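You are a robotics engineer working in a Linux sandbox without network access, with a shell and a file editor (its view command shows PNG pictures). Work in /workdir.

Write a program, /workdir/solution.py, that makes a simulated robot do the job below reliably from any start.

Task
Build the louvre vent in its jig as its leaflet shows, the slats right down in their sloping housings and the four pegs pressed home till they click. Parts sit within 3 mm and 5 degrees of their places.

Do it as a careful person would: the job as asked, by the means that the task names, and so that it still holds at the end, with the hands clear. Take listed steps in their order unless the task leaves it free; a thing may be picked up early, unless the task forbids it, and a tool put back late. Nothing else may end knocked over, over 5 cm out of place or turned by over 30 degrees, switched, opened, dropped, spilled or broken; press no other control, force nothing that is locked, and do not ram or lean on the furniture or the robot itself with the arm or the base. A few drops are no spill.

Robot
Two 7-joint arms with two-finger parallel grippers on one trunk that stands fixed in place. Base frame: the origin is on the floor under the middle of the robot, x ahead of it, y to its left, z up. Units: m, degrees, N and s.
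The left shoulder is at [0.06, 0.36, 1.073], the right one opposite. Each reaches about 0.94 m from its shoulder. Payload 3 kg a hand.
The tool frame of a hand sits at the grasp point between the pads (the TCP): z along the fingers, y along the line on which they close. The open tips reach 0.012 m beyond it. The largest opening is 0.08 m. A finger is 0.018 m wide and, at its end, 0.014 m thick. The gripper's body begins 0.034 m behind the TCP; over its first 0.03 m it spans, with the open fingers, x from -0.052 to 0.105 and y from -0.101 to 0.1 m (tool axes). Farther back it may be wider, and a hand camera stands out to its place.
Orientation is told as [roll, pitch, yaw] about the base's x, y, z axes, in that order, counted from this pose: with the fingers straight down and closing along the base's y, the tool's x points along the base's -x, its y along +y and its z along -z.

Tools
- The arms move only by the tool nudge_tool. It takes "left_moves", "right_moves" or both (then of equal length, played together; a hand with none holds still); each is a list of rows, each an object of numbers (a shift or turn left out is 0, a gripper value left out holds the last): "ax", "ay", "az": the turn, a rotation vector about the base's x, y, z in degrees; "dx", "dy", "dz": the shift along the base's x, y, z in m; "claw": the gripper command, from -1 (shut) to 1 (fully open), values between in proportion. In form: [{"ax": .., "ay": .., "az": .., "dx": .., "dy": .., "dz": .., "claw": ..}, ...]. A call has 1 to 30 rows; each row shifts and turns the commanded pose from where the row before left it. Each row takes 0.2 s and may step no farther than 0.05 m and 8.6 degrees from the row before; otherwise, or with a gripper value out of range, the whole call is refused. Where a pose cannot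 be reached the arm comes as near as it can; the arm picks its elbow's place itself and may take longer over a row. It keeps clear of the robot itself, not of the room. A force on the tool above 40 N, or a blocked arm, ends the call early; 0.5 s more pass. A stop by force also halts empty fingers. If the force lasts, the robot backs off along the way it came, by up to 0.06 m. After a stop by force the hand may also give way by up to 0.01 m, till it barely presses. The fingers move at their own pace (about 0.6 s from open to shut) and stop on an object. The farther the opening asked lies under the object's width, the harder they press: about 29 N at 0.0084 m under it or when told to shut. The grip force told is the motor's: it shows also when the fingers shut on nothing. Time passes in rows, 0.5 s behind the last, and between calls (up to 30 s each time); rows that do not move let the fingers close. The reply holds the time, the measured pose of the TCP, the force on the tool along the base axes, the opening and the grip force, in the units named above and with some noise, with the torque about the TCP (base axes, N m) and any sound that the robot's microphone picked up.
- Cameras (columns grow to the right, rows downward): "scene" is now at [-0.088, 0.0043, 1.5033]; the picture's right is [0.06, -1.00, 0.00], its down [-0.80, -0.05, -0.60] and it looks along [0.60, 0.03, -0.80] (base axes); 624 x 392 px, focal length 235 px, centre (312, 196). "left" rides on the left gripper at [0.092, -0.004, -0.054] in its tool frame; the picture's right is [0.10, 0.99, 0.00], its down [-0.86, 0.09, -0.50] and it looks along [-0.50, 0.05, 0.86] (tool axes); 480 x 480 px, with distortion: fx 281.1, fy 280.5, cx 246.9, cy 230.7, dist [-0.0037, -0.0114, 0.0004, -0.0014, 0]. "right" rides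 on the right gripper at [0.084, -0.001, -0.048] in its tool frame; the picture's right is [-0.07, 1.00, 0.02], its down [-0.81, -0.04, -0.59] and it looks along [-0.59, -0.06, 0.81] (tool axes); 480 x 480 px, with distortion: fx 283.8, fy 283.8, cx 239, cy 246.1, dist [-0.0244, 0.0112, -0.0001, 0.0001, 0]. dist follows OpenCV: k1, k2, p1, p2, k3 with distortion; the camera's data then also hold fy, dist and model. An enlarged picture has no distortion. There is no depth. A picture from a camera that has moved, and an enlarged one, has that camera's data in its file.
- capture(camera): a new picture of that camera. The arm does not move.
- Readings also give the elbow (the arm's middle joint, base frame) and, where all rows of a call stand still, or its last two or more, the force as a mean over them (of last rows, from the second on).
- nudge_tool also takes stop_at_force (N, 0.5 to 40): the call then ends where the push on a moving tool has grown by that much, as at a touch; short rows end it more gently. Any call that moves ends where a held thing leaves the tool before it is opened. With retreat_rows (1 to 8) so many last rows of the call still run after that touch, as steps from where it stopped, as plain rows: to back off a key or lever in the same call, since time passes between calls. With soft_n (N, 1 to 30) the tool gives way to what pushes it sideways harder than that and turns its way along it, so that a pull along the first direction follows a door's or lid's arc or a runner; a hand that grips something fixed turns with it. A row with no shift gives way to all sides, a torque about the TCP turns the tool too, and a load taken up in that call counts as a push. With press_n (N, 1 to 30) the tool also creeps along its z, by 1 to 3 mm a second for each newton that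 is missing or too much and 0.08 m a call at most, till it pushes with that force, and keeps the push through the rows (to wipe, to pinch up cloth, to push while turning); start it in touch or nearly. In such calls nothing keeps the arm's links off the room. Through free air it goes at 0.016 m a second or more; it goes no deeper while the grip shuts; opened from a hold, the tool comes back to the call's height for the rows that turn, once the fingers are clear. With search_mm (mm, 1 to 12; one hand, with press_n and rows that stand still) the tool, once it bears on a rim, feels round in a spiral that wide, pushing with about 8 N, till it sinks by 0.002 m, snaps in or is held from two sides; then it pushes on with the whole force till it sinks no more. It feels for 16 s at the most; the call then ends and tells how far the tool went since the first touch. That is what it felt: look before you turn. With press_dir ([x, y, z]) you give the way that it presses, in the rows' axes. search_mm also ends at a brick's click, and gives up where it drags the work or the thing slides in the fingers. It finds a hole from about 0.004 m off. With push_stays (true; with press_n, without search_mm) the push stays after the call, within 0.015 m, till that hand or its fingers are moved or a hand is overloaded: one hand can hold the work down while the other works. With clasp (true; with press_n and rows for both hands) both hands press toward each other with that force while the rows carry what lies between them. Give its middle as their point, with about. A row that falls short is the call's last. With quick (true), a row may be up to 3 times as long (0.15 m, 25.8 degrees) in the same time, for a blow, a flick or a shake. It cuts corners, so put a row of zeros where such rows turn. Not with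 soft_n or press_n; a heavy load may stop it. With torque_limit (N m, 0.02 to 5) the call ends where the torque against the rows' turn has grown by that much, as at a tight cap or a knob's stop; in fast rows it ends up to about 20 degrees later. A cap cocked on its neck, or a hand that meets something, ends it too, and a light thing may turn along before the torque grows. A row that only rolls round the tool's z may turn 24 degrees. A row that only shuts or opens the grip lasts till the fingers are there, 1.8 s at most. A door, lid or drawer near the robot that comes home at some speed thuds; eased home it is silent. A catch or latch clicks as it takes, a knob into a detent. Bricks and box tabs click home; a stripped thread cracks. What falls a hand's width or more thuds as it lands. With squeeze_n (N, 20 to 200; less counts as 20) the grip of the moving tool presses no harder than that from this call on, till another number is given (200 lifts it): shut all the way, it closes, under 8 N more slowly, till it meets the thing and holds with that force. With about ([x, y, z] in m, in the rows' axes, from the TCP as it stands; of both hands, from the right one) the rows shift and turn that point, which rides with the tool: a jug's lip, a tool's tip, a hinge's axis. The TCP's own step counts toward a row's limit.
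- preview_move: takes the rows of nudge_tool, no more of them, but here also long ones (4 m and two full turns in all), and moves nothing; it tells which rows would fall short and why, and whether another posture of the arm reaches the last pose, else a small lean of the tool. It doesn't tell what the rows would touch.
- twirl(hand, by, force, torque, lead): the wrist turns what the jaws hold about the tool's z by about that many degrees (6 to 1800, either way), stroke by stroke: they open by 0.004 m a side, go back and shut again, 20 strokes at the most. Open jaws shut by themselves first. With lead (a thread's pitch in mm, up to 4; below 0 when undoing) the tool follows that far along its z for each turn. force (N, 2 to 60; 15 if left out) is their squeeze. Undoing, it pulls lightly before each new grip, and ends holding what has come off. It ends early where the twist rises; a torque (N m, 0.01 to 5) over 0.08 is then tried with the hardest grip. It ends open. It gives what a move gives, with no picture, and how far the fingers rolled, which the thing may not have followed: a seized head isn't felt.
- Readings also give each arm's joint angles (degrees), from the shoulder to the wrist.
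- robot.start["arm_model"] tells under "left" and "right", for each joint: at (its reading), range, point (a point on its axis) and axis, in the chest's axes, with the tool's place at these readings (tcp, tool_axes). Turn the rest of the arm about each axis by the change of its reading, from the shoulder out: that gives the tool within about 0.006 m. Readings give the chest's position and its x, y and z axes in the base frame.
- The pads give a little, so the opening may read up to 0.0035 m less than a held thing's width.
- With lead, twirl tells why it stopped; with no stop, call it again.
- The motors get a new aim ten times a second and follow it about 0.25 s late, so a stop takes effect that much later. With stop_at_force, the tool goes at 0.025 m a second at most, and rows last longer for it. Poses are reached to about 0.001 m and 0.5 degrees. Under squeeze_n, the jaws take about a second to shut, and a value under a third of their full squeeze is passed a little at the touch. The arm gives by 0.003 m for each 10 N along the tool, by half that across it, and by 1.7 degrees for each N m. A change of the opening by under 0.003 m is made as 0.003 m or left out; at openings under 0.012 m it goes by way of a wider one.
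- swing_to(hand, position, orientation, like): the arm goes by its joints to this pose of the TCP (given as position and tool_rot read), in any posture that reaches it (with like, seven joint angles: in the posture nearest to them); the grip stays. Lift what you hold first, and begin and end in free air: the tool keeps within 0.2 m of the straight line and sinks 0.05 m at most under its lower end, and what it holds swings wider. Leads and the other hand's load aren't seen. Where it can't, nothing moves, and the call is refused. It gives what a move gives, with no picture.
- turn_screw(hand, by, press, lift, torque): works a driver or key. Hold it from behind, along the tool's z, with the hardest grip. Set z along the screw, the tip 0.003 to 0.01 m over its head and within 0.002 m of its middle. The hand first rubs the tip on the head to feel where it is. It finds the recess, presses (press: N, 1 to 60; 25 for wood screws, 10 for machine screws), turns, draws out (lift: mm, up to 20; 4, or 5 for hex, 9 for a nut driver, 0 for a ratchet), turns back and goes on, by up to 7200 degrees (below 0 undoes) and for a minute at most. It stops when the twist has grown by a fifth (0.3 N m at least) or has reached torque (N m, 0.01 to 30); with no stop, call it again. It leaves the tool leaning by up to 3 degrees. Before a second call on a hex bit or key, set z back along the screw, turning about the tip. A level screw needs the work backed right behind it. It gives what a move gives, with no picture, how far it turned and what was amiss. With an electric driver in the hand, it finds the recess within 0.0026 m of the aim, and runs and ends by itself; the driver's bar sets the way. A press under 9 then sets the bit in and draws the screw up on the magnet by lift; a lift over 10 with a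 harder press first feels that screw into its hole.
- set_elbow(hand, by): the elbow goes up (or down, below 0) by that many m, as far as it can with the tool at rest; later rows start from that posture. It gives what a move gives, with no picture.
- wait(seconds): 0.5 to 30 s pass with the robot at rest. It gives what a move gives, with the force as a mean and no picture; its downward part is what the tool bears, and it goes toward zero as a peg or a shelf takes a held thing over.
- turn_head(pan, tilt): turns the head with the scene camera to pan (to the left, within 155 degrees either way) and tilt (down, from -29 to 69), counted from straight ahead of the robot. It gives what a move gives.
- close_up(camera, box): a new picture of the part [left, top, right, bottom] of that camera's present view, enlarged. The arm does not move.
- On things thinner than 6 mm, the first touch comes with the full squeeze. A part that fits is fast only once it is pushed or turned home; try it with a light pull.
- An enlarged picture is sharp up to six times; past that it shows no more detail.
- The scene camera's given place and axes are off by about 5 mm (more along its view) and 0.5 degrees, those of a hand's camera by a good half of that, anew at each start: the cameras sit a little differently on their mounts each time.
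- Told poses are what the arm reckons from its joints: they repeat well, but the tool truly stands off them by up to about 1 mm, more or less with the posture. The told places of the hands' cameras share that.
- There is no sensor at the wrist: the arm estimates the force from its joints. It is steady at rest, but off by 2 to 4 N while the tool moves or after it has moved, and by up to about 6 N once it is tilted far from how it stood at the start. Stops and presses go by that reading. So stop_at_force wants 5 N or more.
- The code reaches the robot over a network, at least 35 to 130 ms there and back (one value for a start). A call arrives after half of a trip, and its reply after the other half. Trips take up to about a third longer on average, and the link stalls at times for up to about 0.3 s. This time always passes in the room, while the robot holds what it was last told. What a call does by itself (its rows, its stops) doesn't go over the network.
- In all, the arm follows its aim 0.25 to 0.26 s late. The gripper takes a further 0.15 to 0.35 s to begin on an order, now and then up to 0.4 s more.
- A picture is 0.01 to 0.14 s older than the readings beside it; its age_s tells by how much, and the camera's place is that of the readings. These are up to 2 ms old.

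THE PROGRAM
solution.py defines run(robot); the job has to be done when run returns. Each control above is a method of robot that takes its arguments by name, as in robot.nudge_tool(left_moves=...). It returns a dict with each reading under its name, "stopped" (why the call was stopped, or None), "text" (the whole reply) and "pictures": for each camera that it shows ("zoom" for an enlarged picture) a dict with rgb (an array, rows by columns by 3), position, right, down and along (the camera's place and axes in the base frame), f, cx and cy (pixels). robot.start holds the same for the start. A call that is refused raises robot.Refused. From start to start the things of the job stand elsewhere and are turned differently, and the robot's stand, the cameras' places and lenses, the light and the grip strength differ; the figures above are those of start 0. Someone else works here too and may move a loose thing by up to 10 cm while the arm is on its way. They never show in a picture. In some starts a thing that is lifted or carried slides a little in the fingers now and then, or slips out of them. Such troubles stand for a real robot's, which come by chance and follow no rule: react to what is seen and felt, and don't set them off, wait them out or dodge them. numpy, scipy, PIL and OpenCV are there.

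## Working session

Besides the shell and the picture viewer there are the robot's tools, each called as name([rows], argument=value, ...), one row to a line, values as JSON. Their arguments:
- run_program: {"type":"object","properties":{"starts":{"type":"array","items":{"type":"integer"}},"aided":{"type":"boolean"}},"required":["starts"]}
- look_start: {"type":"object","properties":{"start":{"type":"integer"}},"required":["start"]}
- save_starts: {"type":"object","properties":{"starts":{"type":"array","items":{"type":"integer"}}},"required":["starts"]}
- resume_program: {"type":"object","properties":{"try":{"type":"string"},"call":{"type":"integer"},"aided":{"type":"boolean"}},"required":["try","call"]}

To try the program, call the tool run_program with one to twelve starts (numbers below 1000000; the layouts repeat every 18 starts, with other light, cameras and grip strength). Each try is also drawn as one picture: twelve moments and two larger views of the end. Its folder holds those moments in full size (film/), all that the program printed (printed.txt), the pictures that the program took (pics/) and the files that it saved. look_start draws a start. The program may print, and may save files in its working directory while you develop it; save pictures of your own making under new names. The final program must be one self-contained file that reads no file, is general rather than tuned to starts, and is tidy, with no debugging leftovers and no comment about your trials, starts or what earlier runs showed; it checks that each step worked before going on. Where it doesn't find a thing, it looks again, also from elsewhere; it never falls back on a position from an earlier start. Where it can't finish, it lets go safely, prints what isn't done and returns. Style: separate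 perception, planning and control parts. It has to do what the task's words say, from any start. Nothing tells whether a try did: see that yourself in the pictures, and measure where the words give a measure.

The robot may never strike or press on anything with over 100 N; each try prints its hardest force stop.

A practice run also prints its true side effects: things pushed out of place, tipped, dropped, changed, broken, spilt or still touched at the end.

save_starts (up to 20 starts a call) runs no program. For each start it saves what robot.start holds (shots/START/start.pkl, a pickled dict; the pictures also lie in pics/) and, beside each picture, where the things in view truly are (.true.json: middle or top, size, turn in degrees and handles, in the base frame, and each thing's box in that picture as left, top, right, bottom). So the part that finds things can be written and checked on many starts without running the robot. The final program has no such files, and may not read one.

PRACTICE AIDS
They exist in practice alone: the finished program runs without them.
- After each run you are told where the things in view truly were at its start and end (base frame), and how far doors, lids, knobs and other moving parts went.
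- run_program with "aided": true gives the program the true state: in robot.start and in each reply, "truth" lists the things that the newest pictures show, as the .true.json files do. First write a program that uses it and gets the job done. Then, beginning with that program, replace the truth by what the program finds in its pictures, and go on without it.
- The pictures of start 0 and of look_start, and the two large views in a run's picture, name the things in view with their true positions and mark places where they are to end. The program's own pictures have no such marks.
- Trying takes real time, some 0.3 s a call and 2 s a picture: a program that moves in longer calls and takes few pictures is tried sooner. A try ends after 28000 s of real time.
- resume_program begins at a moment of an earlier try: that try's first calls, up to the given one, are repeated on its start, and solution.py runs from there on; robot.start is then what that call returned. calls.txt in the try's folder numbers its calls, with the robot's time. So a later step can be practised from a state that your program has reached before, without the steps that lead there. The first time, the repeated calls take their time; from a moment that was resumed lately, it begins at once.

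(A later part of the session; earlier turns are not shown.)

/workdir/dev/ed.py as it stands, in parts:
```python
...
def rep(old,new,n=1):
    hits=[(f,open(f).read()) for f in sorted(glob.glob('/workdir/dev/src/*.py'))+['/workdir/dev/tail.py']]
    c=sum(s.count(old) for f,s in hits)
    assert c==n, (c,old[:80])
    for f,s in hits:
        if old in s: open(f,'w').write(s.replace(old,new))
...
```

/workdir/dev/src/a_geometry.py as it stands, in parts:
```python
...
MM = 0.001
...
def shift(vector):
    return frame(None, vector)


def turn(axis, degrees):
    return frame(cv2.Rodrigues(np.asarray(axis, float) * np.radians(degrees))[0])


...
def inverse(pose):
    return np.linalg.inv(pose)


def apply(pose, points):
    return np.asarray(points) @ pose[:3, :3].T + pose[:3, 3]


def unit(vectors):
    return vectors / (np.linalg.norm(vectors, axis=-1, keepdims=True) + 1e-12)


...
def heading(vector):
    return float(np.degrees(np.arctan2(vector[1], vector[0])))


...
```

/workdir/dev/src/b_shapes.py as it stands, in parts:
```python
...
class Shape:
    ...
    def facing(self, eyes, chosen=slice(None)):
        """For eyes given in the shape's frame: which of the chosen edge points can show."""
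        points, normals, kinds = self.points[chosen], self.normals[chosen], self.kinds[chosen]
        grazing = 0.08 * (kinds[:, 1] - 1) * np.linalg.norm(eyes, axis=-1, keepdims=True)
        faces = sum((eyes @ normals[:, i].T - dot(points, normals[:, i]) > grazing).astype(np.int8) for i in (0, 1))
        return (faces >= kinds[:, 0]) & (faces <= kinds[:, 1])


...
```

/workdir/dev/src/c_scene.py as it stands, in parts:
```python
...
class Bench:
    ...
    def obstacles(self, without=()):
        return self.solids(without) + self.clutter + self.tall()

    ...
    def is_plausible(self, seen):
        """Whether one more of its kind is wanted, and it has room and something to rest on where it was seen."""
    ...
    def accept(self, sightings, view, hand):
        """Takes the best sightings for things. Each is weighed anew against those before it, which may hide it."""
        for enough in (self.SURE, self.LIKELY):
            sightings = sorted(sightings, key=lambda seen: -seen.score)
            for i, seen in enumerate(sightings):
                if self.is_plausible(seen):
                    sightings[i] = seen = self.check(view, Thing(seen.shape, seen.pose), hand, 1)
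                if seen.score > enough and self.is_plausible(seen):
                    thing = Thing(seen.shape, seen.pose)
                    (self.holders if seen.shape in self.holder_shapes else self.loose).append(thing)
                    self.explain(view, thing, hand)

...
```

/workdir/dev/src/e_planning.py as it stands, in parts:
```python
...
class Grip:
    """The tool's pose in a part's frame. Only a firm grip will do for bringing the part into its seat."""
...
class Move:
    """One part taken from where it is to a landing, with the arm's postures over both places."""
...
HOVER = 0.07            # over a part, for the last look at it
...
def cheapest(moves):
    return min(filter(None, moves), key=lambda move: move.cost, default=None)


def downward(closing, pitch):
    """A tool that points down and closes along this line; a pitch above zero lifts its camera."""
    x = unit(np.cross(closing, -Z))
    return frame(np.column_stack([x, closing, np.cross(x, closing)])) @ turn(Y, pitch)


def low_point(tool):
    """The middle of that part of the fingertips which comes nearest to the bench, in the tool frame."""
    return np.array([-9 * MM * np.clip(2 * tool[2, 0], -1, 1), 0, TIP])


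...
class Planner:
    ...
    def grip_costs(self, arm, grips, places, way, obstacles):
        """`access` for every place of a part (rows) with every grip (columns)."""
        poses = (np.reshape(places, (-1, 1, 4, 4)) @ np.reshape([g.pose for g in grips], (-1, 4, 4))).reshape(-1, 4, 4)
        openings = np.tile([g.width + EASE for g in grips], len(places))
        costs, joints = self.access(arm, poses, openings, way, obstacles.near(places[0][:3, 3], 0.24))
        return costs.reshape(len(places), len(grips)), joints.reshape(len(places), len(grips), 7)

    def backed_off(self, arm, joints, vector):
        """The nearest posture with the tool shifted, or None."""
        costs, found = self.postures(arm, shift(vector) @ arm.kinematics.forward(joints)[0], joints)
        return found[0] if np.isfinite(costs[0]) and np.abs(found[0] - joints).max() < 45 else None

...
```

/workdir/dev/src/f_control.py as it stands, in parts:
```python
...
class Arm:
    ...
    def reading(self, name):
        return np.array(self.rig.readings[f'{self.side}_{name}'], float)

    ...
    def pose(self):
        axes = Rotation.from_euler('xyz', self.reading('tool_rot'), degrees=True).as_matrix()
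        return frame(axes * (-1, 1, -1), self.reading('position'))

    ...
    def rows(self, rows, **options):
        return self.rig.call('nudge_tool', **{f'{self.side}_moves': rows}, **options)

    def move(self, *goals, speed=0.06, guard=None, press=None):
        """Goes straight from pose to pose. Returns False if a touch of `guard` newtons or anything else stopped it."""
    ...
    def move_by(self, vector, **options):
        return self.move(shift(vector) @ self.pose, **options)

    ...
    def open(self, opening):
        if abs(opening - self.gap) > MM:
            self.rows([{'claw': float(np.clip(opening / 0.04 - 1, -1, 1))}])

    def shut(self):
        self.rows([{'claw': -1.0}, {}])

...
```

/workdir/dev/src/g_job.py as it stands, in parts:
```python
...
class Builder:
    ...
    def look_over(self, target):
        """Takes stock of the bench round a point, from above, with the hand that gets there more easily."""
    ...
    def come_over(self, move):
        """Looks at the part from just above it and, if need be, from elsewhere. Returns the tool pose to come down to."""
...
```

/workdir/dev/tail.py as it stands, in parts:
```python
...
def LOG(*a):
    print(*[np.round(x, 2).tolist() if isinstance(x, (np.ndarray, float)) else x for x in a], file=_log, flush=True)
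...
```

```bash
cd /workdir && cat dev/src/g_job.py
```

```text
# ======================================================================================================
# The job
# ======================================================================================================

# How far a held part may have slid along and down the fingers (mm) and swivelled between them (degrees)
STEADY = 0.1, 0.1, 0.1
CARRIED = STEADY, (1, 3, 0.1), (12, 5, 8)
LEVELLED = (0.4, 0.5, 0.15), (3, 0.5, 0.15)
CAUGHT = STEADY, (0.3, 0.3, 16)

# The way into a seat: mm before its mouth, toward its open side and lengthwise, and degrees cocked. A slat goes in
# one end first, and is laid against the housing's end and lower wall before it passes the overhanging upper lip.
PLAIN_ENTRY = (2, 1.1, 0, 0), (-3, 1.1, 0, 0), (-6, 0, 0, 0), (-14, 0, 0, 0)
SLAT_ENTRY = ((5, 1.7, -1.8, 2.5), (-1.3, 1.7, -1.8, 2.5), (-1.3, 1.7, 1.4, 2.5), (-4.3, 1.7, 1.4, 0),
              (-4.3, -1.4, 0, 0), (-11, -1.4, 0, 0), (-14, -0.2, 0, 0))
DRAG_FORCE = 8


class Builder:
    """Works through the leaflet's steps, checking each part before it goes on to the next."""

    def __init__(self, robot):
        self.rig = Rig(robot)
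        self.arms = self.rig.arms
        self.bench = self.planner = None
        self.move = self.held = None        # the move under way, and its part's pose in the tool frame

    # ---- finding the work

    def get_ready(self):
        rise = [{'dz': 0.02}] * 11
        self.rig.call('nudge_tool', left_moves=rise, right_moves=rise)
        self.bench = self.find_bench()
        self.planner = Planner(self.bench, self.arms)
        for arm in self.arms:
            arm.parking = arm.joints
        for arm in self.arms:
            arm.parking = self.planner.parking(arm)
            self.travel(arm, arm.parking)
        middle = self.bench.jig.pose[:3, 3]
        first, second = sorted(self.arms, key=lambda arm: np.linalg.norm(arm.kinematics.shoulder - middle))
        self.bench.set_jig(*self.calibrate(first, np.r_[doubt(15, 15, 20, 0.01, 2), 0.04]))
        self.calibrate(second, np.r_[doubt(0.7, 0.7, 0.7, 0.01, 0.1), 0.001])
        self.survey()

    def find_bench(self):
        """Finds the jig with the head camera, roughly: the bench's height is left to the hands' cameras."""
        for height in (0.72, 0.68, 0.76):
            region = Boxes.spanning(((0.3, -0.55, height), (1.0, 0.55, height))).corners()
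            found = []
            for pose in find_jig(self.rig.look(region, 450), height):
                view = self.rig.look(jig_shape(1.15).solid.moved(pose).corners(), 1000)
                found += [locate(view, jig_shape(scale), pose, doubt(6, 6, 0.1, 0.001, 2))
                          for scale in np.arange(0.9, 1.11, 0.015)]
                best = max(found, key=lambda seen: seen.score)
                if best.score > 0.6:
                    bench = Bench(best.pose, best.shape.unit / MM)
                    bench.find_leaflet(view)
                    return bench
        raise Setback('the jig is nowhere to be seen')

    def calibrate(self, arm, doubts):
        """Looks at the jig from several sides to learn how the hand's camera sits. Returns the jig's pose and scale."""
        jig, postures, views = self.bench.jig, [], []
        for reach, around, pitches in ((0.19, 0, (0, 8)), (0.36, 90, (-25, -10, 20)), (0.18, 180, (0, 8, 20)),
                                       (0.36, 180, (35, 25)), (0.22, 270, (30, 20)), (0.27, 0, (-28, -20))):
            cost, joints = self.planner.viewpoint(arm, apply(jig.pose, (0, -0.02, 0.012)), reach,
                                                  range(around - 30, around + 31, 15), pitches)
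            postures += [joints] if np.isfinite(cost) else []
        for joints in sorted(postures, key=lambda joints: joints[6]):
            with suppress(Setback):
                self.bring(arm, joints)
                views.append(arm.look(jig.solid.grown(0.015).corners()))
        if len(views) < 2:
            return jig.pose, self.bench.scale
        pose, scale, mount, score = calibrate(views, jig.pose, self.bench.scale, doubts, doubt(3, 3, 8, 0.35, 0.35))
        if score < 0.5:
            raise Setback(f"the {arm.side} hand's camera doesn't make out the jig")
        arm.mount = mount
        return pose, scale

    def survey(self, tipped=False):
        """Takes stock of the bench with the head camera."""
        for arm in self.arms:
            self.park(arm)
        bench = self.bench
        area = Boxes.spanning(((-0.32, -0.24, 0), (0.42, 0.2, 0.05))).moved(bench.jig.pose)
        view = self.rig.look(area.corners(), 1250)
        if not bench.loose and not bench.placed():
            *_, mount, score = calibrate([view], bench.jig.pose, bench.scale, np.full(7, 1e-5), doubt(5, 5, 14, 0.5, 0.5))
            self.rig.head_mount, view.pose = mount, view.told @ mount
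        bench.find_leaflet(view)
        bench.take_in(view, tipped=tipped)
        bench.map_clutter(view, anew=True)

    def look_over(self, target):
        """Takes stock of the bench round a point, from above, with the hand that gets there more easily."""
        options = [(*self.planner.viewpoint(arm, target, 0.25), arm) for arm in self.arms]
        cost, joints, arm = min(options, key=lambda option: option[0])
        if np.isfinite(cost):
            arm.open(WIDE)
            self.bring(arm, joints)
            view = arm.look()
            self.bench.take_in(view, arm.fingers(), tipped=True)
            self.bench.map_clutter(view, arm.fingers())

    def look_closer(self, seats):
        """Searches the bench with the hands' cameras, till no part for these seats is missing."""
        for x, y in ((0.21, -0.12), (0.22, 0.01), (0.05, -0.15), (0, 0), (-0.18, -0.12), (-0.2, 0.05)):
            if any(self.bench.missing()[seat.shape] for seat in seats):
                self.look_over(apply(self.bench.jig.pose, (x, y, 0)))

    # ---- getting about

    def travel(self, arm, joints):
        load = arm.hand() + (self.move.thing.shape.solid.moved(self.held) if self.move and self.move.arm is arm else Boxes())
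        for stop in self.planner.route(arm, joints, load):
            arm.swing(arm.joints, stop)

    def park(self, arm):
        if arm.at_work:
            self.travel(arm, arm.parking)
            arm.at_work = False

    def bring(self, arm, joints, way_out=Z):
        self.park(self.planner.other(arm))
        arm.at_work, arm.way_out = True, way_out
        self.travel(arm, joints)

    # ---- handling parts

    def come_over(self, move):
        """Looks at the part from just above it and, if need be, from elsewhere. Returns the tool pose to come down to."""
        arm, thing, bench = move.arm, move.thing, self.bench

        def found_from(joints):
            self.bring(arm, joints, thing.way)
            arm.open(WIDE)
            seen = bench.check(arm.look(thing.solid.grown(0.025).corners()), thing, arm.fingers(), 6)
            thing.pose = seen.pose if seen.score > 0.6 else thing.pose
            return seen.score > 0.6

        if not found_from(move.over_part):
            cost, elsewhere = self.planner.viewpoint(arm, thing.pose[:3, 3], 0.2, without=[thing])
            if not (np.isfinite(cost) and found_from(elsewhere)):
                bench.forget(thing)
                raise Setback(f'the {thing.shape.name} is not where it was seen')
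            self.bring(arm, move.over_part, thing.way)
        return thing.pose @ move.grip.approach.pose

    def come_down(self, move, goal):
        arm, way = move.arm, move.thing.way
        arm.move(shift(way * (HOVER - 0.01)) @ goal)
        arrived = arm.move(shift(way * 0.022) @ goal, guard=7) and arm.move(goal, speed=0.02, guard=6)
        if not arrived and distance(arm.pose, goal) > 2.5 * MM:
            arm.misses.append(goal)
            raise Setback(f'the fingers met something on their way to the {move.thing.shape.name}')

    def sweep(self, move):
        """Slides a part along the bench with the shut fingertips, and looks where it has come to lie."""
        arm, goal = move.arm, self.come_over(move)
        arm.shut()
        self.come_down(move, goal)
        if move.thing.fallen:
            arm.press(DRAG_FORCE, 1.0)
        force = {'press': DRAG_FORCE} if move.thing.fallen else {'guard': 10}
        arm.move(*shifted(goal, move.track + Z * (arm.pose - goal)[2, 3]), speed=0.015, **force)
        arm.misses.append(goal)
        arm.move_by(Z * HOVER)
        self.bench.loose.remove(move.thing)
        self.look_over(move.landing.pose[:3, 3])

    def take(self, move):
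        """Grips a part and lifts it."""
        arm, thing, grip, bench = move.arm, move.thing, move.grip, self.bench
        goal = self.come_over(move)
        opening = self.planner.opening_for(arm, goal, grip.approach.width, thing.way, bench.obstacles([thing]))
        arm.open(opening)
        self.come_down(move, goal)
        arm.shut()
        if not arm.holds(grip):
            arm.open(opening)
            arm.misses.append(goal)
            raise Setback(f'the fingers did not get the {thing.shape.name}')
        self.move, self.held = move, grip.centred(inverse(arm.pose) @ thing.pose)
        bench.loose.remove(thing)
        if not arm.move_by(thing.way * HOVER, guard=32) or not arm.holds(grip):
            raise Setback(f'the {thing.shape.name} did not come up freely')

    def follow_part(self, slacks, lead=0.15):
        """Checks how the part sits in the fingers: (view, whether it was made out).

        Each slack allows it more play than the one before, and counts only if it then fits better by `lead`.
        """
        arm, shape = self.move.arm, self.move.thing.shape
        view = arm.look(shape.solid.grown(0.045).moved(arm.pose @ self.held).corners() if shape.name == 'peg' else None)
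        if not arm.holds(self.move.grip):
            raise Setback(f'the {shape.name} has left the fingers')
        pads, cover = arm.pose @ shift(Z * TIP / 3) @ turn(X, 90), arm.fingers() + self.bench.cover()
        guess, bar, made_out = arm.pose @ self.held, 0.55, False
        if shape.name == 'peg' and abs(unit(view.eye - guess[:3, 3]) @ guess[:3, 2]) > 0.9:
            return view, False
        for along, down, swivel in slacks:
            seen = locate(view, shape, guess, doubt(along, down, 0.2, 0.2, swivel), cover, pads, 1.2 * MM)
            LOGS.append(round(seen.score * 100))
            if seen.score > bar:
                self.held, made_out = inverse(arm.pose) @ seen.pose, True
                bar = seen.score + lead
            bar = max(bar, 0.6)
        return view, made_out

    def sight(self, slacks, lead=0.15):
        """Measures the held part and its seat. Returns how the seat has shifted for this arm."""
        arm, seat = self.move.arm, self.move.landing.seat
        view, made_out = self.follow_part(slacks, lead)
        if not made_out and seat.shape.name != 'peg':
            raise Setback(f"the {seat.shape.name} can't be made out in the fingers")
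        cover = arm.fingers() + seat.shape.solid.grown(MM).moved(arm.pose @ self.held)
        return self.bench.anchor(view, cover) @ self.bench.play_of(seat, view, cover)

    def tool_for(self, drift, travel, aside=0.0, lengthwise=0.0, cock=0.0):
        """The tool pose that holds the part so far before the end of its way."""
        landing = self.move.landing
        offset = landing.way * (travel - landing.rise)
        if aside:
            offset += self.bench.jig.pose[:3, :3] @ landing.seat.open_side * aside
        return drift @ shift(offset) @ landing.pose @ shift(X * lengthwise) @ turn(Y, cock) @ inverse(self.held)

    def let_go(self):
        arm, thing, landing = self.move.arm, self.move.thing, self.move.landing
        thing.pose = shift(-landing.way * landing.rise) @ landing.pose
        width = max(self.move.grip.width, arm.gap + MM)
        arm.open(self.planner.opening_for(arm, arm.pose, width, landing.way, self.bench.obstacles()))
        self.move = self.held = None
        if landing.seat:
            landing.seat.thing = thing
        else:
            self.bench.loose.append(thing)
        if landing.exit is not None:
            arm.move_by(landing.exit, speed=0.025)
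        arm.move_by(landing.way * (landing.hover - landing.rise))

    def put_down(self):
        """Sets the held part on a free spot of the bench."""
        arm = self.move.arm
        self.bring(arm, self.move.over_landing)
        self.follow_part(CARRIED)
        arm.move(self.tool_for(np.eye(4), HOVER - 0.01), guard=7)
        if arm.move(self.tool_for(np.eye(4), 8 * MM), guard=7):
            arm.move(self.tool_for(np.eye(4), -1.5 * MM), speed=0.008, guard=5)
        self.let_go()

    def level(self, drift):
        """Rests the held slat on both stiles, next to its housings: that squares it in the fingers."""
        arm, landing = self.move.arm, self.move.landing
        depth, aside = landing.seat.depth, -3.3 * MM
        arm.move(self.tool_for(drift, depth + 14 * MM, aside), guard=8)
        if arm.move(self.tool_for(drift, depth - 10 * MM, aside), speed=0.008, guard=10.01):
            raise Setback('the slat did not come to rest on the stiles')
        resting = self.tool_for(drift, depth, aside) @ self.held
        lengthwise = (inverse(resting) @ arm.pose @ self.held)[0, 3]
        self.held = self.move.grip.centred(inverse(arm.pose) @ resting @ shift(X * lengthwise))
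        arm.move_by(landing.way * 7 * MM)

    def lag(self, drift, travel):
        """How far the held part's worst corner is from where it should be, so far before the end of its way."""
        seat, wanted = self.move.landing.seat, self.tool_for(drift, travel) @ self.held
        return max(seat.misfit(seat.pose @ inverse(wanted) @ self.move.arm.pose @ self.held))

    def carry(self):
        """Brings the held part before its seat, by another way if it has slid far. Returns the seat's shift."""
        move = self.move
        self.bring(move.arm, move.over_landing, move.landing.way)
        drift = self.sight(CARRIED)
        slid = self.held @ move.grip.pose
        if distance(slid, np.eye(4)) > 8 * MM or angle(slid, np.eye(4)) > 7:
            onward = self.planner.move_on(move, self.held, move.landing.seat)
            if not onward:
                raise Setback(f'the {move.thing.shape.name} sits badly in the fingers')
            move.grip, move.landing, move.over_landing = onward.grip, onward.landing, onward.over_landing
            self.bring(move.arm, move.over_landing, move.landing.way)
            drift = self.sight(CARRIED)
        return drift

    def enter(self, drift, dodge):
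        """Eases the held part through its seat's mouth, at first off the mark by `dodge`. Returns how far it is to go."""
        landing, seat, poses = self.move.landing, self.move.landing.seat, []
        for out, aside, lengthwise, cock in SLAT_ENTRY if seat.shape.name == 'slat' else PLAIN_ENTRY:
            travel = max(seat.depth + out * MM, landing.rise)
            poses.append(shift(dodge * np.clip((out + 9) / 6, 0, 1))
                         @ self.tool_for(drift, travel, aside * MM, lengthwise * MM, cock))
        self.move.arm.move(poses[0], speed=0.012, guard=8)
        self.move.arm.move(*poses[1:], speed=0.008, guard=12 if seat.shape.name == 'slat' else 8)
        return travel

    def insert(self):
        """Brings the held part into its seat, and lets go once it is seen to have gone in."""
        drift = self.carry()
        arm, landing, seat = self.move.arm, self.move.landing, self.move.landing.seat
        mouth, sideways = seat.depth + 4 * MM, (self.bench.jig.pose @ seat.pose)[:3, :2]
        for dodge in ((0, 0), (0, 0), (1, 0), (-1, 0), (0, 1), (0, -1)):
            arm.move(self.tool_for(drift, mouth + 10 * MM, MM), guard=8)
            if seat.shape.name == 'slat':
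                self.level(drift)
            arm.move(self.tool_for(drift, mouth, MM), guard=8)
            drift = self.sight(LEVELLED if seat.shape.name == 'slat' else CARRIED)
            entered = self.enter(drift, sideways @ dodge * (2 * MM if seat.shape.name == 'peg' else MM))
            drift = self.sight(CAUGHT, 0.08)
            if self.lag(drift, entered) < min(4 * MM, seat.depth - entered - 0.8 * MM):
                arm.move(self.tool_for(drift, landing.rise), speed=0.015, guard=8)
                if seat.shape.name == 'slat':
                    self.follow_part(CAUGHT)
                if self.lag(drift, landing.rise) < max(4 * MM, (entered - landing.rise) / 2):
                    return self.let_go()
            arm.move_by(landing.way * ((self.tool_for(drift, mouth + 10 * MM) - arm.pose)[:3, 3] @ landing.way), guard=15)
        raise Setback(f'the {seat.name} does not go in')

    def inspect(self, arm, seat):
        """Looks at a part in its seat. Returns how far it stands out (None if it isn't made out) and the seat's shift."""
        bench, thing = self.bench, seat.thing
        arm.open(WIDE)
        view = arm.look(thing.solid.grown(0.045).corners())
        drift = bench.anchor(view, arm.fingers() + thing.solid, [thing])
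        seen = bench.in_seat(seat, view, arm.fingers())
        if seen.score < bench.FAINT:
            return None, drift
        thing.pose = seen.pose
        return seat.misfit(inverse(bench.jig.pose) @ seen.pose)[0], drift

    def push(self, arm, seat, home, out):
        """Sets the shut fingertips on a part and pushes. Returns how far short of `home` they stopped."""
        way, is_peg, clicks = arm.way_out, seat.shape.name == 'peg', self.rig.clicks
        top = way * (min(seat.depth, PRESS_HOVER - 6 * MM) if out is None else out)
        if is_peg and out:
            top = (seat.thing.pose - self.bench.jig.pose @ seat.pose)[:3] @ (0, 0, seat.shape.half[2], 1)
        arm.shut()
        if arm.move(shift(top + way * 5 * MM) @ home, guard=7):
            arm.move(shift(way * max(top @ way - 6 * MM, 0)) @ home, shift(-way * 2 * MM) @ home, speed=0.012, guard=6.01)
        for force in (18, 30, 30, 30) if is_peg else (12, 12, 18):
            arm.press(force, 1.6 if is_peg else 1.0)
            felt = (arm.pose - home)[:3, 3] @ way
            LOG('  pressed', felt * 1000, arm.reading('wrist_force'), self.rig.clicks - clicks) if is_peg else 0
            if self.rig.clicks > clicks or felt < (-3 if is_peg else 1) * MM:
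                break
        if not arm.move(shift(way * PRESS_HOVER) @ home):
            raise Setback(f'the hand did not come away from the {seat.name}')
        return felt

    def press_home(self, seat):
        """Presses a part to the end of its seat, and checks by touch, sight and sound that it is there."""
        arm, home, before = self.planner.pressing(seat)
        self.bring(arm, before, self.bench.jig.pose[:3, :3] @ seat.way)
        out, drift = self.inspect(arm, seat)
        clicks = self.rig.clicks
        felt = self.push(arm, seat, drift @ home, out)
        out, _ = self.inspect(arm, seat)
        clicked, seat.presses = self.rig.clicks > clicks, seat.presses + 1
        confirmed = (clicked or seat.shape.name != 'peg') if out is None else out < 3.5 * MM
        seat.done = confirmed and -3 * MM < felt < (2.5 if clicked else 1.5) * MM
        LOG(seat.name, 'felt', round(felt * 1000, 1), 'seen', out and round(out * 1000, 1))
        if seat.done:
            return
        if out is None or felt < -3 * MM:
            seat.thing = None
            raise Setback(f'the {seat.name} is not found in its seat')
        if seat.presses % 2 == 0 and min(felt, out) > 4 * MM:
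            self.bench.loose.append(seat.thing)
            seat.thing = None
        raise Setback(f'the {seat.name} still stands {max(felt, out) / MM:.1f} mm proud')

    # ---- the steps

    def choose(self, seats):
        """The next move. Failing one, it looks more closely, and at last allows the clutter less room."""
        bench, move = self.bench, self.planner.next_move(seats)
        if not move:
            for thing in bench.parts_for(seats):
                self.look_over(thing.pose[:3, 3])
            self.look_closer(seats)
        for lower in (0, 6 * MM, 6 * MM) if not move else ():
            bench.clutter = bench.clutter.moved(shift(-Z * lower))
            if move := self.planner.next_move(seats):
                break
        if not move:
            bench.loose = [thing for thing in bench.loose if thing not in bench.parts_for(seats)]
            raise Setback(f'there is no way to bring a part to the {seats[0].name}', weight=3)
        return move

    def advance(self, seats):
        """Does the next thing that brings one of these seats nearer to done."""
        begun = [seat for seat in seats if seat.thing]
        if begun:
            return self.press_home(begun[0])
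        move = self.choose(seats)
        if move.track is not None:
            return self.sweep(move)
        self.take(move)
        if move.landing.seat:
            return self.insert()
        self.put_down()
        if move.landing.exit is not None or (move.thing.shape.name == 'peg' and not move.grip.firm):
            self.bench.loose.remove(move.thing)
            self.look_over(move.landing.pose[:3, 3])

    def free_hands(self):
        """Backs the hands out of the work and puts down what is still held: on a free spot, or where it came from."""
        for arm in self.arms:
            short = self.bench.jig.pose[2, 3] + 0.115 - arm.pose[2, 3]
            if arm.at_work and short > 0:
                arm.move_by(arm.way_out * short / arm.way_out[2], guard=15)
        move = self.move
        if move and move.arm.gap > 3 * MM:
            back = Move(0, move.arm, move.thing, move.grip, Landing(move.thing.pose, Z), move.over_part, move.over_part)
            move.grip.width = move.arm.gap + MM
            self.move = self.planner.move_on(move, self.held) or back
            self.put_down()
        self.move = self.held = None

    def take_stock(self, step, upset):
        """Makes sure of the parts for a step; after a setback, with the hands cleared and from the whole bench anew."""
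        if upset:
            self.free_hands()
        if upset or step is self.bench.steps[-1]:
            self.survey(tipped=upset)
        self.look_closer(step)

    def work_through(self, step):
        patience, upset, known = 8.0 + 3 * len(step), False, False
        for arm in self.arms:
            arm.handicap = 0.0
        while seats := [seat for seat in step if not seat.done]:
            patience -= 0.25
            if patience < 0:
                raise Setback(f'the {seats[0].name} could not be fitted')
            try:
                if not known:
                    self.take_stock(step, upset)
                known = True
                self.advance(seats)
            except Setback as setback:
                patience, upset, known = patience - setback.weight, True, False
                print(f'Setback: {setback}.')
                LOG('#%d SETBACK' % _S['n'], setback)

    def build(self):
        self.get_ready()
        for step in self.bench.steps:
            self.work_through(step)

    def wind_up(self):
        if self.planner:
            self.free_hands()
            for arm in self.arms:
                self.park(arm)


def run(robot):
    builder = Builder(robot)
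    for stage in (builder.build, builder.wind_up):
        try:
            stage()
        except Setback as setback:
            print(f'Stopped: {setback}.')
    undone = [seat.name for seat in builder.bench.seats if not seat.done] if builder.bench else ['the whole vent']
    print(f"Not done: {', '.join(undone)}." if undone else 'The louvre vent is built.')
```

```bash
cd /workdir/dev && cat /tmp/b.py; cat ed.py; python3 - <<'E'
from ed import *
rep("""                if seen.score > enough and self.is_plausible(seen):
""","""                in_sight = len(seen.shown) / (1 + seen.shape.facing(apply(inverse(seen.pose), view.eye)).sum())
                if seen.score > enough + 0.35 * max(0, 0.65 - in_sight) and self.is_plausible(seen):
""")
E
nproc; ls ../runs | tail -20; timeout 550 ./R < /tmp/b.py
```

```text
for L in (7,5,12,14,10,11,0,1,2,9,3,8):
    r=[os.path.basename(d) for d in sorted(glob.glob('/workdir/runs/02[0-59]*_start%d'%L))][-1]
    f=first(r); b=state(f); B=b.bench; v=sview(r,int(f.split('/s')[-1][:-4]),b);old=B.loose
    B.loose=[];B.holders=[];t=time.time();B.take_in(v);H=inverse(B.jig.pose)
    print(r,'%.0fs'%(time.time()-t),{s.name:n for s,n in B.missing().items()},[(apply(H@h.pose,X*.05*B.scale)*1000).round().tolist() for h in B.holding('rack')],len(old),[round(min(distance(t.pose,o.pose) for o in old)*1000) for t in B.loose])
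import glob
def rep(old,new,n=1):
    hits=[(f,open(f).read()) for f in sorted(glob.glob('/workdir/dev/src/*.py'))+['/workdir/dev/tail.py']]
    c=sum(s.count(old) for f,s in hits)
    assert c==n, (c,old[:80])
    for f,s in hits:
        if old in s: open(f,'w').write(s.replace(old,new))
def between(a,b,new):
    """replace from the start of a up to the start of b"""
    for f in sorted(glob.glob('/workdir/dev/src/*.py'))+['/workdir/dev/tail.py']:
        s=open(f).read()
        if a in s:
            assert s.count(a)==1,a
            i=s.index(a); j=s.index(b,i+1) if b else len(s)
            open(f,'w').write(s[:i]+new+s[j:]); return
    raise KeyError(a)
2
027_start3
028_start3
029_start10
029_start11
029_start12
029_start14
029_start5
029_start7
030_start7
031_start7
032_start7
033_start7
034_start7
035_start7
036_start7
037_start12
038_start14
039_start14
040_start14
src_029
029_start7 7s {'peg': 1} [[215.0, 29.0, 0.0]] 12 [0, 0, 0, 0, 0, 0, 0, 0, 0, 0, 0]
029_start5 6s {} [[215.0, 29.0, -0.0]] 12 [0, 0, 0, 0, 0, 0, 0, 0, 0, 0, 0, 0]
029_start12 8s {} [[214.0, 29.0, -0.0]] 12 [0, 0, 0, 0, 0, 0, 0, 0, 0, 0, 0, 0]
029_start14 8s {'peg': 1} [[215.0, 29.0, -0.0]] 11 [0, 0, 0, 0, 0, 0, 0, 0, 0, 0, 0]
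029_start10 7s {} [[215.0, 29.0, 0.0]] 12 [0, 1, 0, 1, 0, 0, 0, 0, 0, 0, 0, 0]
029_start11 7s {} [[214.0, 29.0, 0.0]] 12 [0, 0, 0, 0, 0, 0, 0, 0, 0, 0, 0, 0]
025_start0 7s {} [[214.0, 29.0, -0.0]] 12 [0, 0, 0, 0, 0, 0, 0, 0, 0, 0, 0, 0]
025_start1 7s {} [[214.0, 29.0, 0.0]] 12 [0, 0, 0, 0, 0, 0, 0, 0, 0, 0, 0, 0]
025_start2 8s {} [[215.0, 30.0, -1.0]] 12 [0, 0, 0, 0, 0, 0, 0, 0, 0, 0, 0, 0]
025_start9 12s {} [[214.0, 29.0, 0.0]] 12 [0, 0, 0, 0, 0, 0, 0, 0, 0, 0, 0, 0]
022_start3 9s {} [[214.0, 29.0, 0.0]] 12 [0, 0, 0, 1, 0, 0, 0, 2, 0, 0, 0, 0]
024_start8 9s {'peg': 1} [[214.0, 29.0, -0.0]] 12 [0, 0, 0, 0, 0, 0, 1, 0, 0, 0, 0]
```

```bash
cd /workdir/dev && ls ../runs | sed 's/.*_start//' | sort -n | uniq -c | tr '\n' ';'; timeout 570 ./D 0 1 2 3 4 5 6 7 8 9 10 11 12 13 14
```

```text
     11 0;      1 src_029;      7 1;      4 2;      6 3;      4 4;      6 5;      8 6;     12 7;      4 8;      4 9;      3 10;      6 11;      4 12;      5 13;      6 14;      2 15;      2 16;      2 17;0 21s park 0.38 Rst1 Rst0 Lsl1 Lsl2 Lsl1 Lsl>3 <route 4 0s> Lsl1 Lra5 Lra>6 Lra1 Rpe4 Rpe>3 Rpe3 <route 4 0s> Rpe>3 Rpe2 Rpe>3 Lpe2 <route 3 1s> | left 0
2 25s park 0.38 Lst1 Lst1 Lsl0 Lsl1 Lsl1 Lsl1 Lra3 Lra2 Lpe>2 Lpe2 Lpe>4 Rpe2 Lpe>5 Lpe1 Lpe>7 Lpe2 <route 4 0s> | left 0
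1 55s park 0.38 Lst1 <route 3 1s> Lst1 Lsl0 Lsl1 Lsl1 Lsl1 Lra5 Lra1 Lpe>3 Lpe2 Lpe>5 Lpe2 Lpe>6 Lpe2 <route 4 0s> Lpe~6 Lpe2 <route 4 0s> | left 0
3 29s park 0.38 Lst0 Lra>0 Lst2 Lsl1 Lsl2 Lsl4 Lsl1 Lra1 Lra1 Lpe>3 Lpe2 Lpe>5 Rpe2 Lpe>6 Lpe2 <route 4 0s> Lpe>7 Lpe2 <route 4 0s> | left 0
4 41s park 0.38 Lst1 Rst1 Lsl1 Lsl1 Lsl1 Lsl3 Lra3 Lra1 Lpe2 Lpe3 Lpe2 <route 4 0s> Rpe~10 Rpe7 | left 0
6 41s park 0.38 Lst0 Rst1 <route 4 0s> Lsl1 Lsl3 Lsl1 Lsl>5 Lsl3 Rra2 Rra1 Rpe3 Rpe2 Rpe>7 Rpe2 Lpe~6 <route 4 0s> Rpe>3 <route 4 0s> Rpe2 | left 0
5 70s park 0.38 Rst1 Rst1 Lsl1 <route 3 2s> Lsl1 Lsl7 <route 4 0s> Lsl>4 Lsl2 Lra4 Lra1 Rpe4 <route 3 1s> Rpe>7 Lpe3 <route 3 2s> Lpe>8 Rpe2 <route 3 0s> Rpe~208 Lpe~11 <route 2 4s> Lpe>4 Lpe2 | left 0
8 24s park 0.38 Rst0 Rst1 Rsl1 Rra>0 Rsl2 <route 4 0s> Rsl1 <route 4 0s> Rsl>8 Lsl4 Lra2 Lra1 Rpe2 Rpe>3 Rpe2 Rpe>3 Rpe2 <route 4 0s> Rpe>4 Rpe2 | left 0
9 17s park 0.38 Lst1 Rst3 <route 3 0s> Lsl0 Lsl1 Lsl1 Lra>1 Lsl1 Lra2 Lra1 Lpe3 Lpe4 Lpe>3 Lpe1 Lpe>4 Lpe2 | left 0
10 15s park 0.33 Rst0 Rst2 Rsl1 <route 4 0s> Rsl2 <route 4 0s> <route 4 0s> Rsl2 <route 3 1s> Rsl4 Rra2 Rra6 Rpe2 Rpe5 Rpe>2 Rpe2 <route 4 0s> Rpe>3 Rpe2 | left 0
7 68s park 0.33 Lst1 Lst1 Lsl1 Lsl4 Lsl1 Lsl>6 <route 4 0s> Lsl1 Lra4 Lra1 Rpe>4 Lpe3 <route 4 0s> Rpe>5 Rpe2 Rpe>3 Rpe2 Lpe~217 Lpe~19 Lpe>9 Rpe2 | left 0
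12 38s park 0.38 Lst1 Lst3 Lsl1 Lsl1 Lsl2 Lsl>7 Lsl2 Lra3 Lra1 Lpe3 Rpe2 Lpe>7 Lpe1 NO WAY [[239.0, -136.0]] | left 1
11 58s park 0.33 Lst1 Lst0 Lsl1 Lsl1 Lsl3 Lsl6 Lra1 Lra1 Rpe5 <route 4 0s> Rpe7 Rpe>6 Rpe2 Lpe~212 <route 4 0s> NO WAY [[235.0, -75.0]] <route 4 0s> | left 1
13 22s park 0.38 Lst0 Rst1 <route 3 0s> Lsl2 Lsl1 Lsl2 Lra>0 Lsl2 Lra2 Lra1 Rpe6 Lpe>4 Rpe2 Rpe>3 Rpe2 Rpe>4 Lpe2 | left 0
14 41s park 0.38 Rst1 Lst1 <route 3 0s> Lsl1 Lsl3 Lsl1 Lsl>6 Lsl1 Lra3 Lra2 Rpe7 Lpe>4 Rpe2 NO WAY [[269.0, -136.0]] | left 2
```

```bash
cd /workdir/dev && cat > /tmp/n.py <<'E'
import io,contextlib
L=int(sys.argv[1]) if len(sys.argv)>1 else 12
E
for L in 12 14 11; do (echo "
import io,contextlib
with contextlib.redirect_stdout(io.StringIO()): b=dry(first(newest($L)))
B=b.bench;H=inverse(B.jig.pose)
pickle.dump([(t.shape.name,t.pose) for t in B.loose],open('/tmp/loose$L.pkl','wb'))
im=zoomplot(b,2000,x=(.10,.43),y=(-.24,.02))
print($L,newest($L),[(apply(H,a.kinematics.shoulder)*1000).round() for a in b.arms],[[round(np.linalg.norm((t.pose[:3,3]-a.kinematics.shoulder)[:2])*1000) for a in b.arms] for t in B.loose])
cv2.imwrite('/tmp/z$L.png',im)" | OMP_NUM_THREADS=1 ./R ) & done; wait; echo "sheet([cv2.imread('/tmp/z%d.png'%L) for L in (12,14,11)],3)" | ./R
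```

```text
14 029_start14 [array([-545.,  218.,  363.]), array([-507., -501.,  363.])] [[889, 857]]
12 029_start12 [array([-548.,  118.,  355.]), array([-588., -601.,  355.])] [[828, 949]]
11 029_start11 [array([-543.,  241.,  362.]), array([-518., -479.,  363.])] [[840, 854]]
```

View /workdir/pics/a.png

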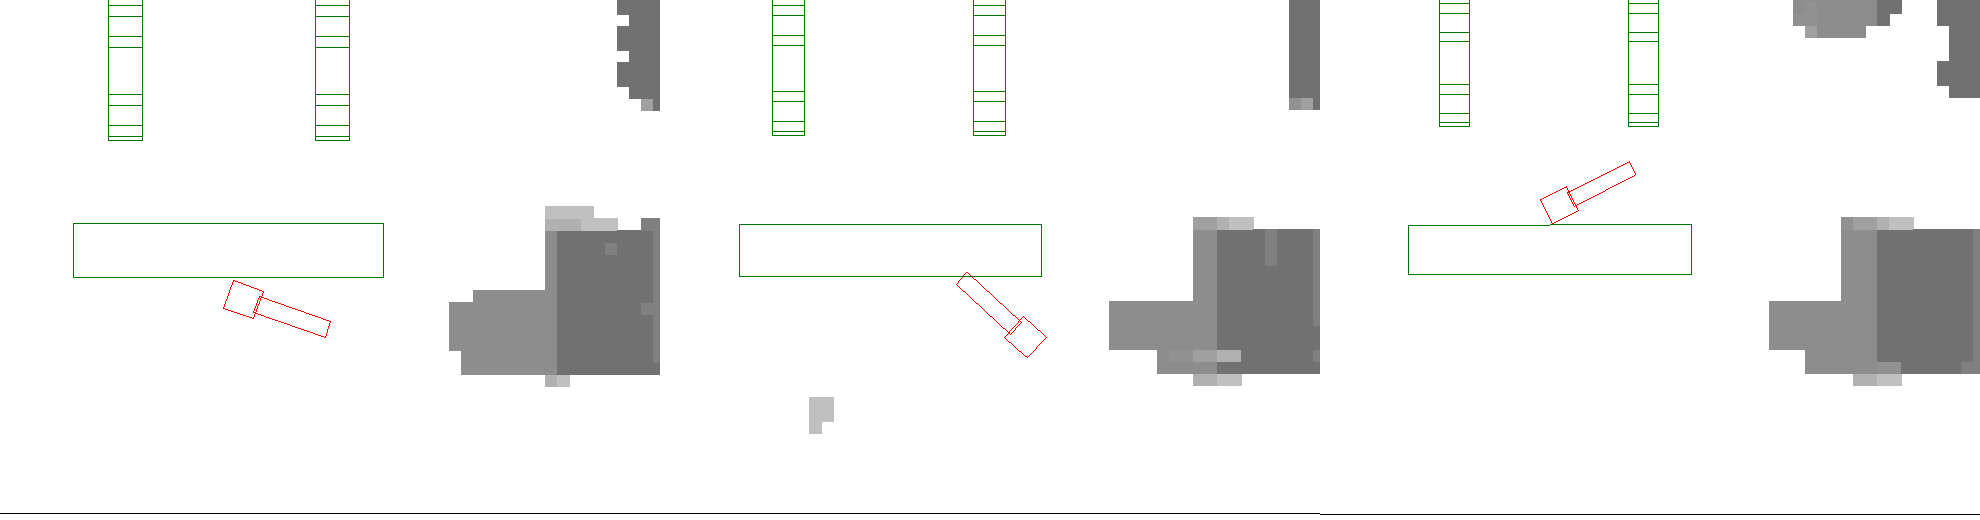

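```bash
cd /workdir/dev && grep PLAN ../runs/029_start7/log.txt | grep peg | cut -c1-150; ls ../runs/029_start7/*.pkl | xargs -n1 basename | tr '\n' ' '; cat T
```

```text
#463 PLAN 9s right peg [0.22, -0.17] -> [-0.14, -0.17] cost 4.59 grip [-7.0, 0.0, 18.0] w14 s0 tilts [15, 15] rise 0
#481 PLAN 8s left peg [-0.14, -0.17] -> back right peg cost 3.45 grip [-7.0, -0.0, 23.0] w14 s0 tilts [15, 70] rise 25
#522 PLAN 8s right peg [0.14, -0.13] -> [-0.02, -0.17] cost 4.87 grip [-5.0, 0.0, 17.0] w14 s14 tilts [1, 1] rise 0
#546 PLAN 10s right peg [-0.02, -0.17] -> back left peg cost 2.27 grip [-8.0, -0.0, 21.0] w14 s0 tilts [42, 42] rise 18
#584 PLAN 7s right peg [0.08, -0.14] -> [-0.08, -0.17] cost 2.83 grip [-9.0, -2.0, 1.0] w51 s0 tilts [16, 16] rise 0
#605 PLAN 6s right peg [-0.08, -0.17] -> front right peg cost 1.6 grip [-8.0, 0.0, 20.0] w14 s0 tilts [30, 54] rise 18
#661 PLAN 2s left peg [0.26, -0.02] -> [0.1, -0.17] cost 9.81 grip [-10.0, -2.0, 19.0] w14 s43 tilts [33, 33] rise 0
#678 PLAN 2s left peg [0.26, -0.02] -> [0.1, -0.17] cost 9.87 grip [-10.0, -2.0, 19.0] w14 s43 tilts [33, 33] rise 0
#695 PLAN 2s left peg [0.16, -0.02] -> [0.04, -0.17] cost 4.46 grip [-9.0, 1.0, -3.0] w8 s14 tilts [8, 8] rise 0
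#759 PLAN 46s left peg [0.16, 0.06] -> [0.19, -0.0] cost 8.65 grip [-19.0, -15.0, -2.0] w0 s0 tilts [12, 12] rise 0
#777 PLAN 2s left peg [0.16, -0.02] -> [0.04, -0.17] cost 4.46 grip [-9.0, 1.0, -3.0] w8 s14 tilts [8, 8] rise 0
#794 PLAN 2s left peg [0.26, 0.02] -> [0.1, -0.17] cost 8.45 grip [-11.0, -5.0, 10.0] w8 s28 tilts [26, 26] rise 0
#874 PLAN 3s left peg [0.26, 0.02] -> [0.1, -0.17] cost 8.56 grip [-11.0, -5.0, 10.0] w8 s28 tilts [26, 26] rise 0
s049.pkl s084.pkl s120.pkl s161.pkl s203.pkl s268.pkl s289.pkl s343.pkl s360.pkl s395.pkl s418.pkl s463.pkl s481.pkl s522.pkl s546.pkl s584.pkl s605.pkl s641.pkl s644.pkl s651.pkl s654.pkl s661.pkl s678.pkl s695.pkl s741.pkl s759.pkl s777.pkl s794.pkl s839.pkl s867.pkl s874.pkl #!/usr/bin/env python3
# T start word n0 n1 : changes of truth (jig frame, mm) for things whose name has word
import json,sys,glob,pickle,os,numpy as np
d=os.path.dirname(sorted(glob.glob('/workdir/runs/%s/truth.jsonl'%(sys.argv[1] if '_' in sys.argv[1] else '*_start'+sys.argv[1])))[-1]); last=set()
J=np.linalg.inv(pickle.load(open(sorted(glob.glob(d+'/s*.pkl'))[0],'rb'))['jig']); y0=np.degrees(np.arctan2(J[1,0],J[0,0])); o=[]
for l in open(d+'/truth.jsonl'):
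    n,t=json.loads(l)
    now={'%s %d %d %d y%d t%d'%(x['name'].split()[-1],*(J@[*x['centre'],1])[:3]*1000,x['yaw']+y0,x.get('tilt',0)) for x in t if sys.argv[2] in x['name']}
    if int(sys.argv[3])<=n<=int(sys.argv[4]) and now-last: o.append('#%d '%n+' & '.join(sorted(now-last)))
    last|=now
print('; '.join(o))
```

```bash
cd /workdir/dev && cat > /tmp/t.py <<'E'
def test(b):
    B=b.bench;P=b.planner;H=inverse(B.jig.pose);goal0=np.array((-.17,-.13,0))
    for theta,place,lean,extra in ((0,17,30,0),(0,-5,30,0),(0,17,30,1.5),(40,17,30,0),(40,-5,30,0),(90,17,30,0),(0,-5,0,0),(90,17,0,0),(40,-5,30,1.5)):
        peg=min(B.loose,key=lambda t:(H@t.pose)[0,3]);u=peg.shape.unit
        ax=unit(peg.pose[:3,2]*(1,1,0));want=apply(B.jig.pose,goal0)-peg.pose[:3,3]
        d=max((apply(turn(Z,a),ax) for a in (theta,-theta,180+theta,180-theta)),key=lambda v:v@want)
        top=apply(peg.pose,Z*place*u)+Z*(7 if place>11 else 4)*u
        gs=[]
        for s in (1,-1):
            for p in (lean,-lean):
                tool=downward(np.cross(Z,d)*s,p)
                gs.append(Grip(inverse(peg.pose)@shift(top)@tool@shift(-low_point(tool)),0.0,0 if tool[:3,2]@d<=0 else 3,False))
        best=None
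        for arm in b.arms:
            c,j=P.grip_costs(arm,gs,[peg.pose],Z,B.obstacles([peg]));c=c[0]+[g.cost for g in gs];i=c.argmin()
            if np.isfinite(c[i]):
                o=P.backed_off(arm,j[0,i],Z*HOVER)
                if o is not None: best=cheapest([best,Move(c[i],arm,peg,gs[i],None,o,o)])
        if not best: LOG('none');continue
        arm=best.arm;goal=b.come_over(best);p0=peg.pose;arm.shut()
        arm.move(shift(Z*.05)@goal);arm.move(shift(Z*.005)@goal,guard=7);ok=arm.move(shift(-Z*.003)@goal,speed=.005,guard=5)
        dz=(arm.pose-goal)[2,3];F=arm.reading('wrist_force')
        if extra: arm.move_by(-Z*extra*MM)
        ok2=arm.move_by(d*.03,speed=.015,guard=20);F2=arm.reading('wrist_force');went=(arm.pose-goal)[:3,3]@d
        arm.move_by(Z*.004,speed=.008);arm.move_by(Z*HOVER);B.loose.remove(peg);b.look_over(p0[:3,3]+d*.02)
        q=min(B.loose,key=lambda t:(H@t.pose)[0,3]).pose;m=(q-p0)[:3,3]*1000
        LOG('RES',theta,place,lean,extra,'pull' if best.grip.cost==0 else 'push','dz',dz*1000,ok,F,ok2,F2,'went',went*1000,'peg',m@d,m@np.cross(Z,d),'turn',heading(q[:3,2])-heading(p0[:3,2]))
E
./RS 029_start7 481 /tmp/t.py
```

```text
2463 ../solution.py
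call 481
```

resume_program(try="029_start7", call=481, aided=true)

```text
start 7: the program ran to its end; ended at 955 s after 132 calls; force stops 0; side effects: none; picture: runs/041_start7/film.png
truly, at the start (base frame, m): left stile middle [0.453, 0.109, 0.735], turned 168.0 degrees; lapped rail middle [0.363, -0.067, 0.735], turned -32.0 degrees; right stile middle [0.341, 0.161, 0.735], turned 177.0 degrees; lapped rail middle [0.662, -0.083, 0.735], turned 178.0 degrees; cedar slat middle [0.816, 0.061, 0.739], turned -2.0 degrees; cedar slat middle [0.818, 0.123, 0.739], turned -4.0 degrees; cedar slat middle [0.819, 0.149, 0.739], turned -2.0 degrees; cedar slat middle [0.821, 0.193, 0.739], turned -2.0 degrees; oak peg middle [0.682, -0.037, 0.721], turned -107.0 degrees; oak peg middle [0.742, -0.032, 0.721], turned 89.0 degrees; oak peg middle [0.812, -0.075, 0.721], turned -91.0 degrees; oak peg middle [0.867, 0.016, 0.721], turned -54.0 degrees; louvre vent leaflet middle [0.61, 0.323, 0.85], turned -2.0 degrees; manifold leaflet middle [0.618, 0.546, 0.85], turned 178.0 degrees; brass bathroom bolt middle [0.925, -0.044, 0.737], turned -14.0 degrees
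truly, at the end (base frame, m): left stile middle [0.532, 0.107, 0.747], turned -2.0 degrees; lapped rail middle [0.6, 0.014, 0.747], turned -2.0 degrees; right stile middle [0.674, 0.103, 0.747], turned -2.0 degrees; lapped rail middle [0.606, 0.196, 0.747], turned 178.0 degrees; cedar slat middle [0.605, 0.155, 0.75], turned -2.0 degrees; cedar slat middle [0.602, 0.088, 0.75], turned -2.0 degrees; cedar slat middle [0.604, 0.122, 0.75], turned -2.0 degrees; cedar slat middle [0.601, 0.054, 0.75], turned -2.0 degrees; oak peg middle [0.682, -0.037, 0.721], turned -107.0 degrees; oak peg middle [0.742, -0.032, 0.721], turned 89.0 degrees; oak peg middle [0.44, -0.01, 0.721], turned 142.0 degrees; oak peg middle [0.867, 0.016, 0.721], turned -54.0 degrees; louvre vent leaflet middle [0.61, 0.323, 0.85], turned -2.0 degrees
left 4
```

```bash
cd /workdir/dev && W=200 ./L 7 'RES|none|HARD'
```

```text
/workdir/runs/041_start7
RES 0 17 30 0 pull dz -0.41 False [-1.5 -1.3 1.1] True [-6.4 -16.5 7.5] went 23.22 peg -0.15 0.12 turn 0.29
RES 0 -5 30 0 pull dz 0.9 False [-2.4 -1.7 2.1] True [-2.5 -6.7 9] went 28.63 peg 14.73 0.2 turn -0.48
RES 0 17 30 1.5 pull dz -0.2 False [-1.3 -3 0.8] False [-3.7 -1.6 5.4] went 9.64 peg -5.47 1.58 turn -0.84
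RES 40 17 30 0 pull dz -0.47 False [-0.6 -1 3] True [-1.3 -2.3 1.7] went 29.01 peg 0.27 0.08 turn 0.17
RES 40 -5 30 0 push dz 0.5 False [0.5 -1.9 1] True [0.6 -4.5 5.8] went 28.59 peg 24.32 -1.24 turn -21.19
RES 90 17 30 0 pull dz -0.28 False [-0.2 -1.4 2.5] True [1 -1.6 0.8] went 29.93 peg 3.4 1.86 turn -0.33
RES 0 -5 0 0 pull dz 1.12 False [-2.8 -2.3 3.7] True [-2.5 -2.9 5] went 30.17 peg 22.25 0.03 turn 0.47
RES 90 17 0 0 pull dz -0.19 False [-0.7 -1.1 2.5] True [1.8 -0.9 0.3] went 30.39 peg 9.26 2.45 turn -2.27
RES 40 -5 30 1.5 pull dz 0.46 False [-1.5 -0.8 1.5] True [-0.4 -0.8 2] went 30.1 peg 3.99 -1.01 turn 1.41
```

```bash
cd /workdir/dev && python3 - <<'E'
s=open('/tmp/t.py').read()
s=s.replace("((0,17,30,0),(0,-5,30,0),(0,17,30,1.5),(40,17,30,0),(40,-5,30,0),(90,17,30,0),(0,-5,0,0),(90,17,0,0),(40,-5,30,1.5))","((0,17,30,6),(0,-5,30,6),(0,-17,30,6),(30,17,30,6),(30,-5,30,6),(60,17,30,6),(60,-5,30,6),(90,17,30,6),(90,-5,30,6),(0,17,30,10))")
s=s.replace("(-.17,-.13,0)","(-.05,-.18,0)")
s=s.replace("if extra: arm.move_by(-Z*extra*MM)","arm.rows([{}]*4,press_n=extra,press_dir=[0,0,-1]);F=arm.reading('wrist_force')")
s=s.replace("ok2=arm.move_by(d*.03,speed=.015,guard=20)","ok2=arm.rows([dict(dx=float(d[0]*.003),dy=float(d[1]*.003))]*10,press_n=extra,press_dir=[0,0,-1])['stopped'];ok=(arm.pose-goal)[2,3]*1000")
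open('/tmp/t.py','w').write(s)
E
./RS 029_start7 481 /tmp/t.py
```

```text
2463 ../solution.py
call 481
```

resume_program(try="029_start7", call=481, aided=true)

```text
start 7: the program ran to its end; ended at 1036 s after 164 calls; force stops 0; side effects: none; picture: runs/042_start7/film.png
truly, at the start (base frame, m): left stile middle [0.453, 0.109, 0.735], turned 168.0 degrees; lapped rail middle [0.363, -0.067, 0.735], turned -32.0 degrees; right stile middle [0.341, 0.161, 0.735], turned 177.0 degrees; lapped rail middle [0.662, -0.083, 0.735], turned 178.0 degrees; cedar slat middle [0.816, 0.061, 0.739], turned -2.0 degrees; cedar slat middle [0.818, 0.123, 0.739], turned -4.0 degrees; cedar slat middle [0.819, 0.149, 0.739], turned -2.0 degrees; cedar slat middle [0.821, 0.193, 0.739], turned -2.0 degrees; oak peg middle [0.682, -0.037, 0.721], turned -107.0 degrees; oak peg middle [0.742, -0.032, 0.721], turned 89.0 degrees; oak peg middle [0.812, -0.075, 0.721], turned -91.0 degrees; oak peg middle [0.867, 0.016, 0.721], turned -54.0 degrees; louvre vent leaflet middle [0.61, 0.323, 0.85], turned -2.0 degrees; manifold leaflet middle [0.618, 0.546, 0.85], turned 178.0 degrees; brass bathroom bolt middle [0.925, -0.044, 0.737], turned -14.0 degrees
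truly, at the end (base frame, m): left stile middle [0.532, 0.107, 0.747], turned -2.0 degrees; lapped rail middle [0.601, 0.014, 0.747], turned -2.0 degrees; right stile middle [0.674, 0.103, 0.747], turned -2.0 degrees; lapped rail middle [0.606, 0.196, 0.747], turned 178.0 degrees; cedar slat middle [0.605, 0.155, 0.75], turned -2.0 degrees; cedar slat middle [0.603, 0.088, 0.75], turned -2.0 degrees; cedar slat middle [0.604, 0.121, 0.75], turned -2.0 degrees; cedar slat middle [0.602, 0.054, 0.75], turned -2.0 degrees; oak peg middle [0.682, -0.037, 0.721], turned -107.0 degrees; oak peg middle [0.742, -0.032, 0.721], turned 89.0 degrees; oak peg middle [0.484, -0.061, 0.721], turned 7.0 degrees; oak peg middle [0.867, 0.016, 0.721], turned -54.0 degrees; brass bathroom bolt middle [0.925, -0.044, 0.737], turned -14.0 degrees
left 4
```

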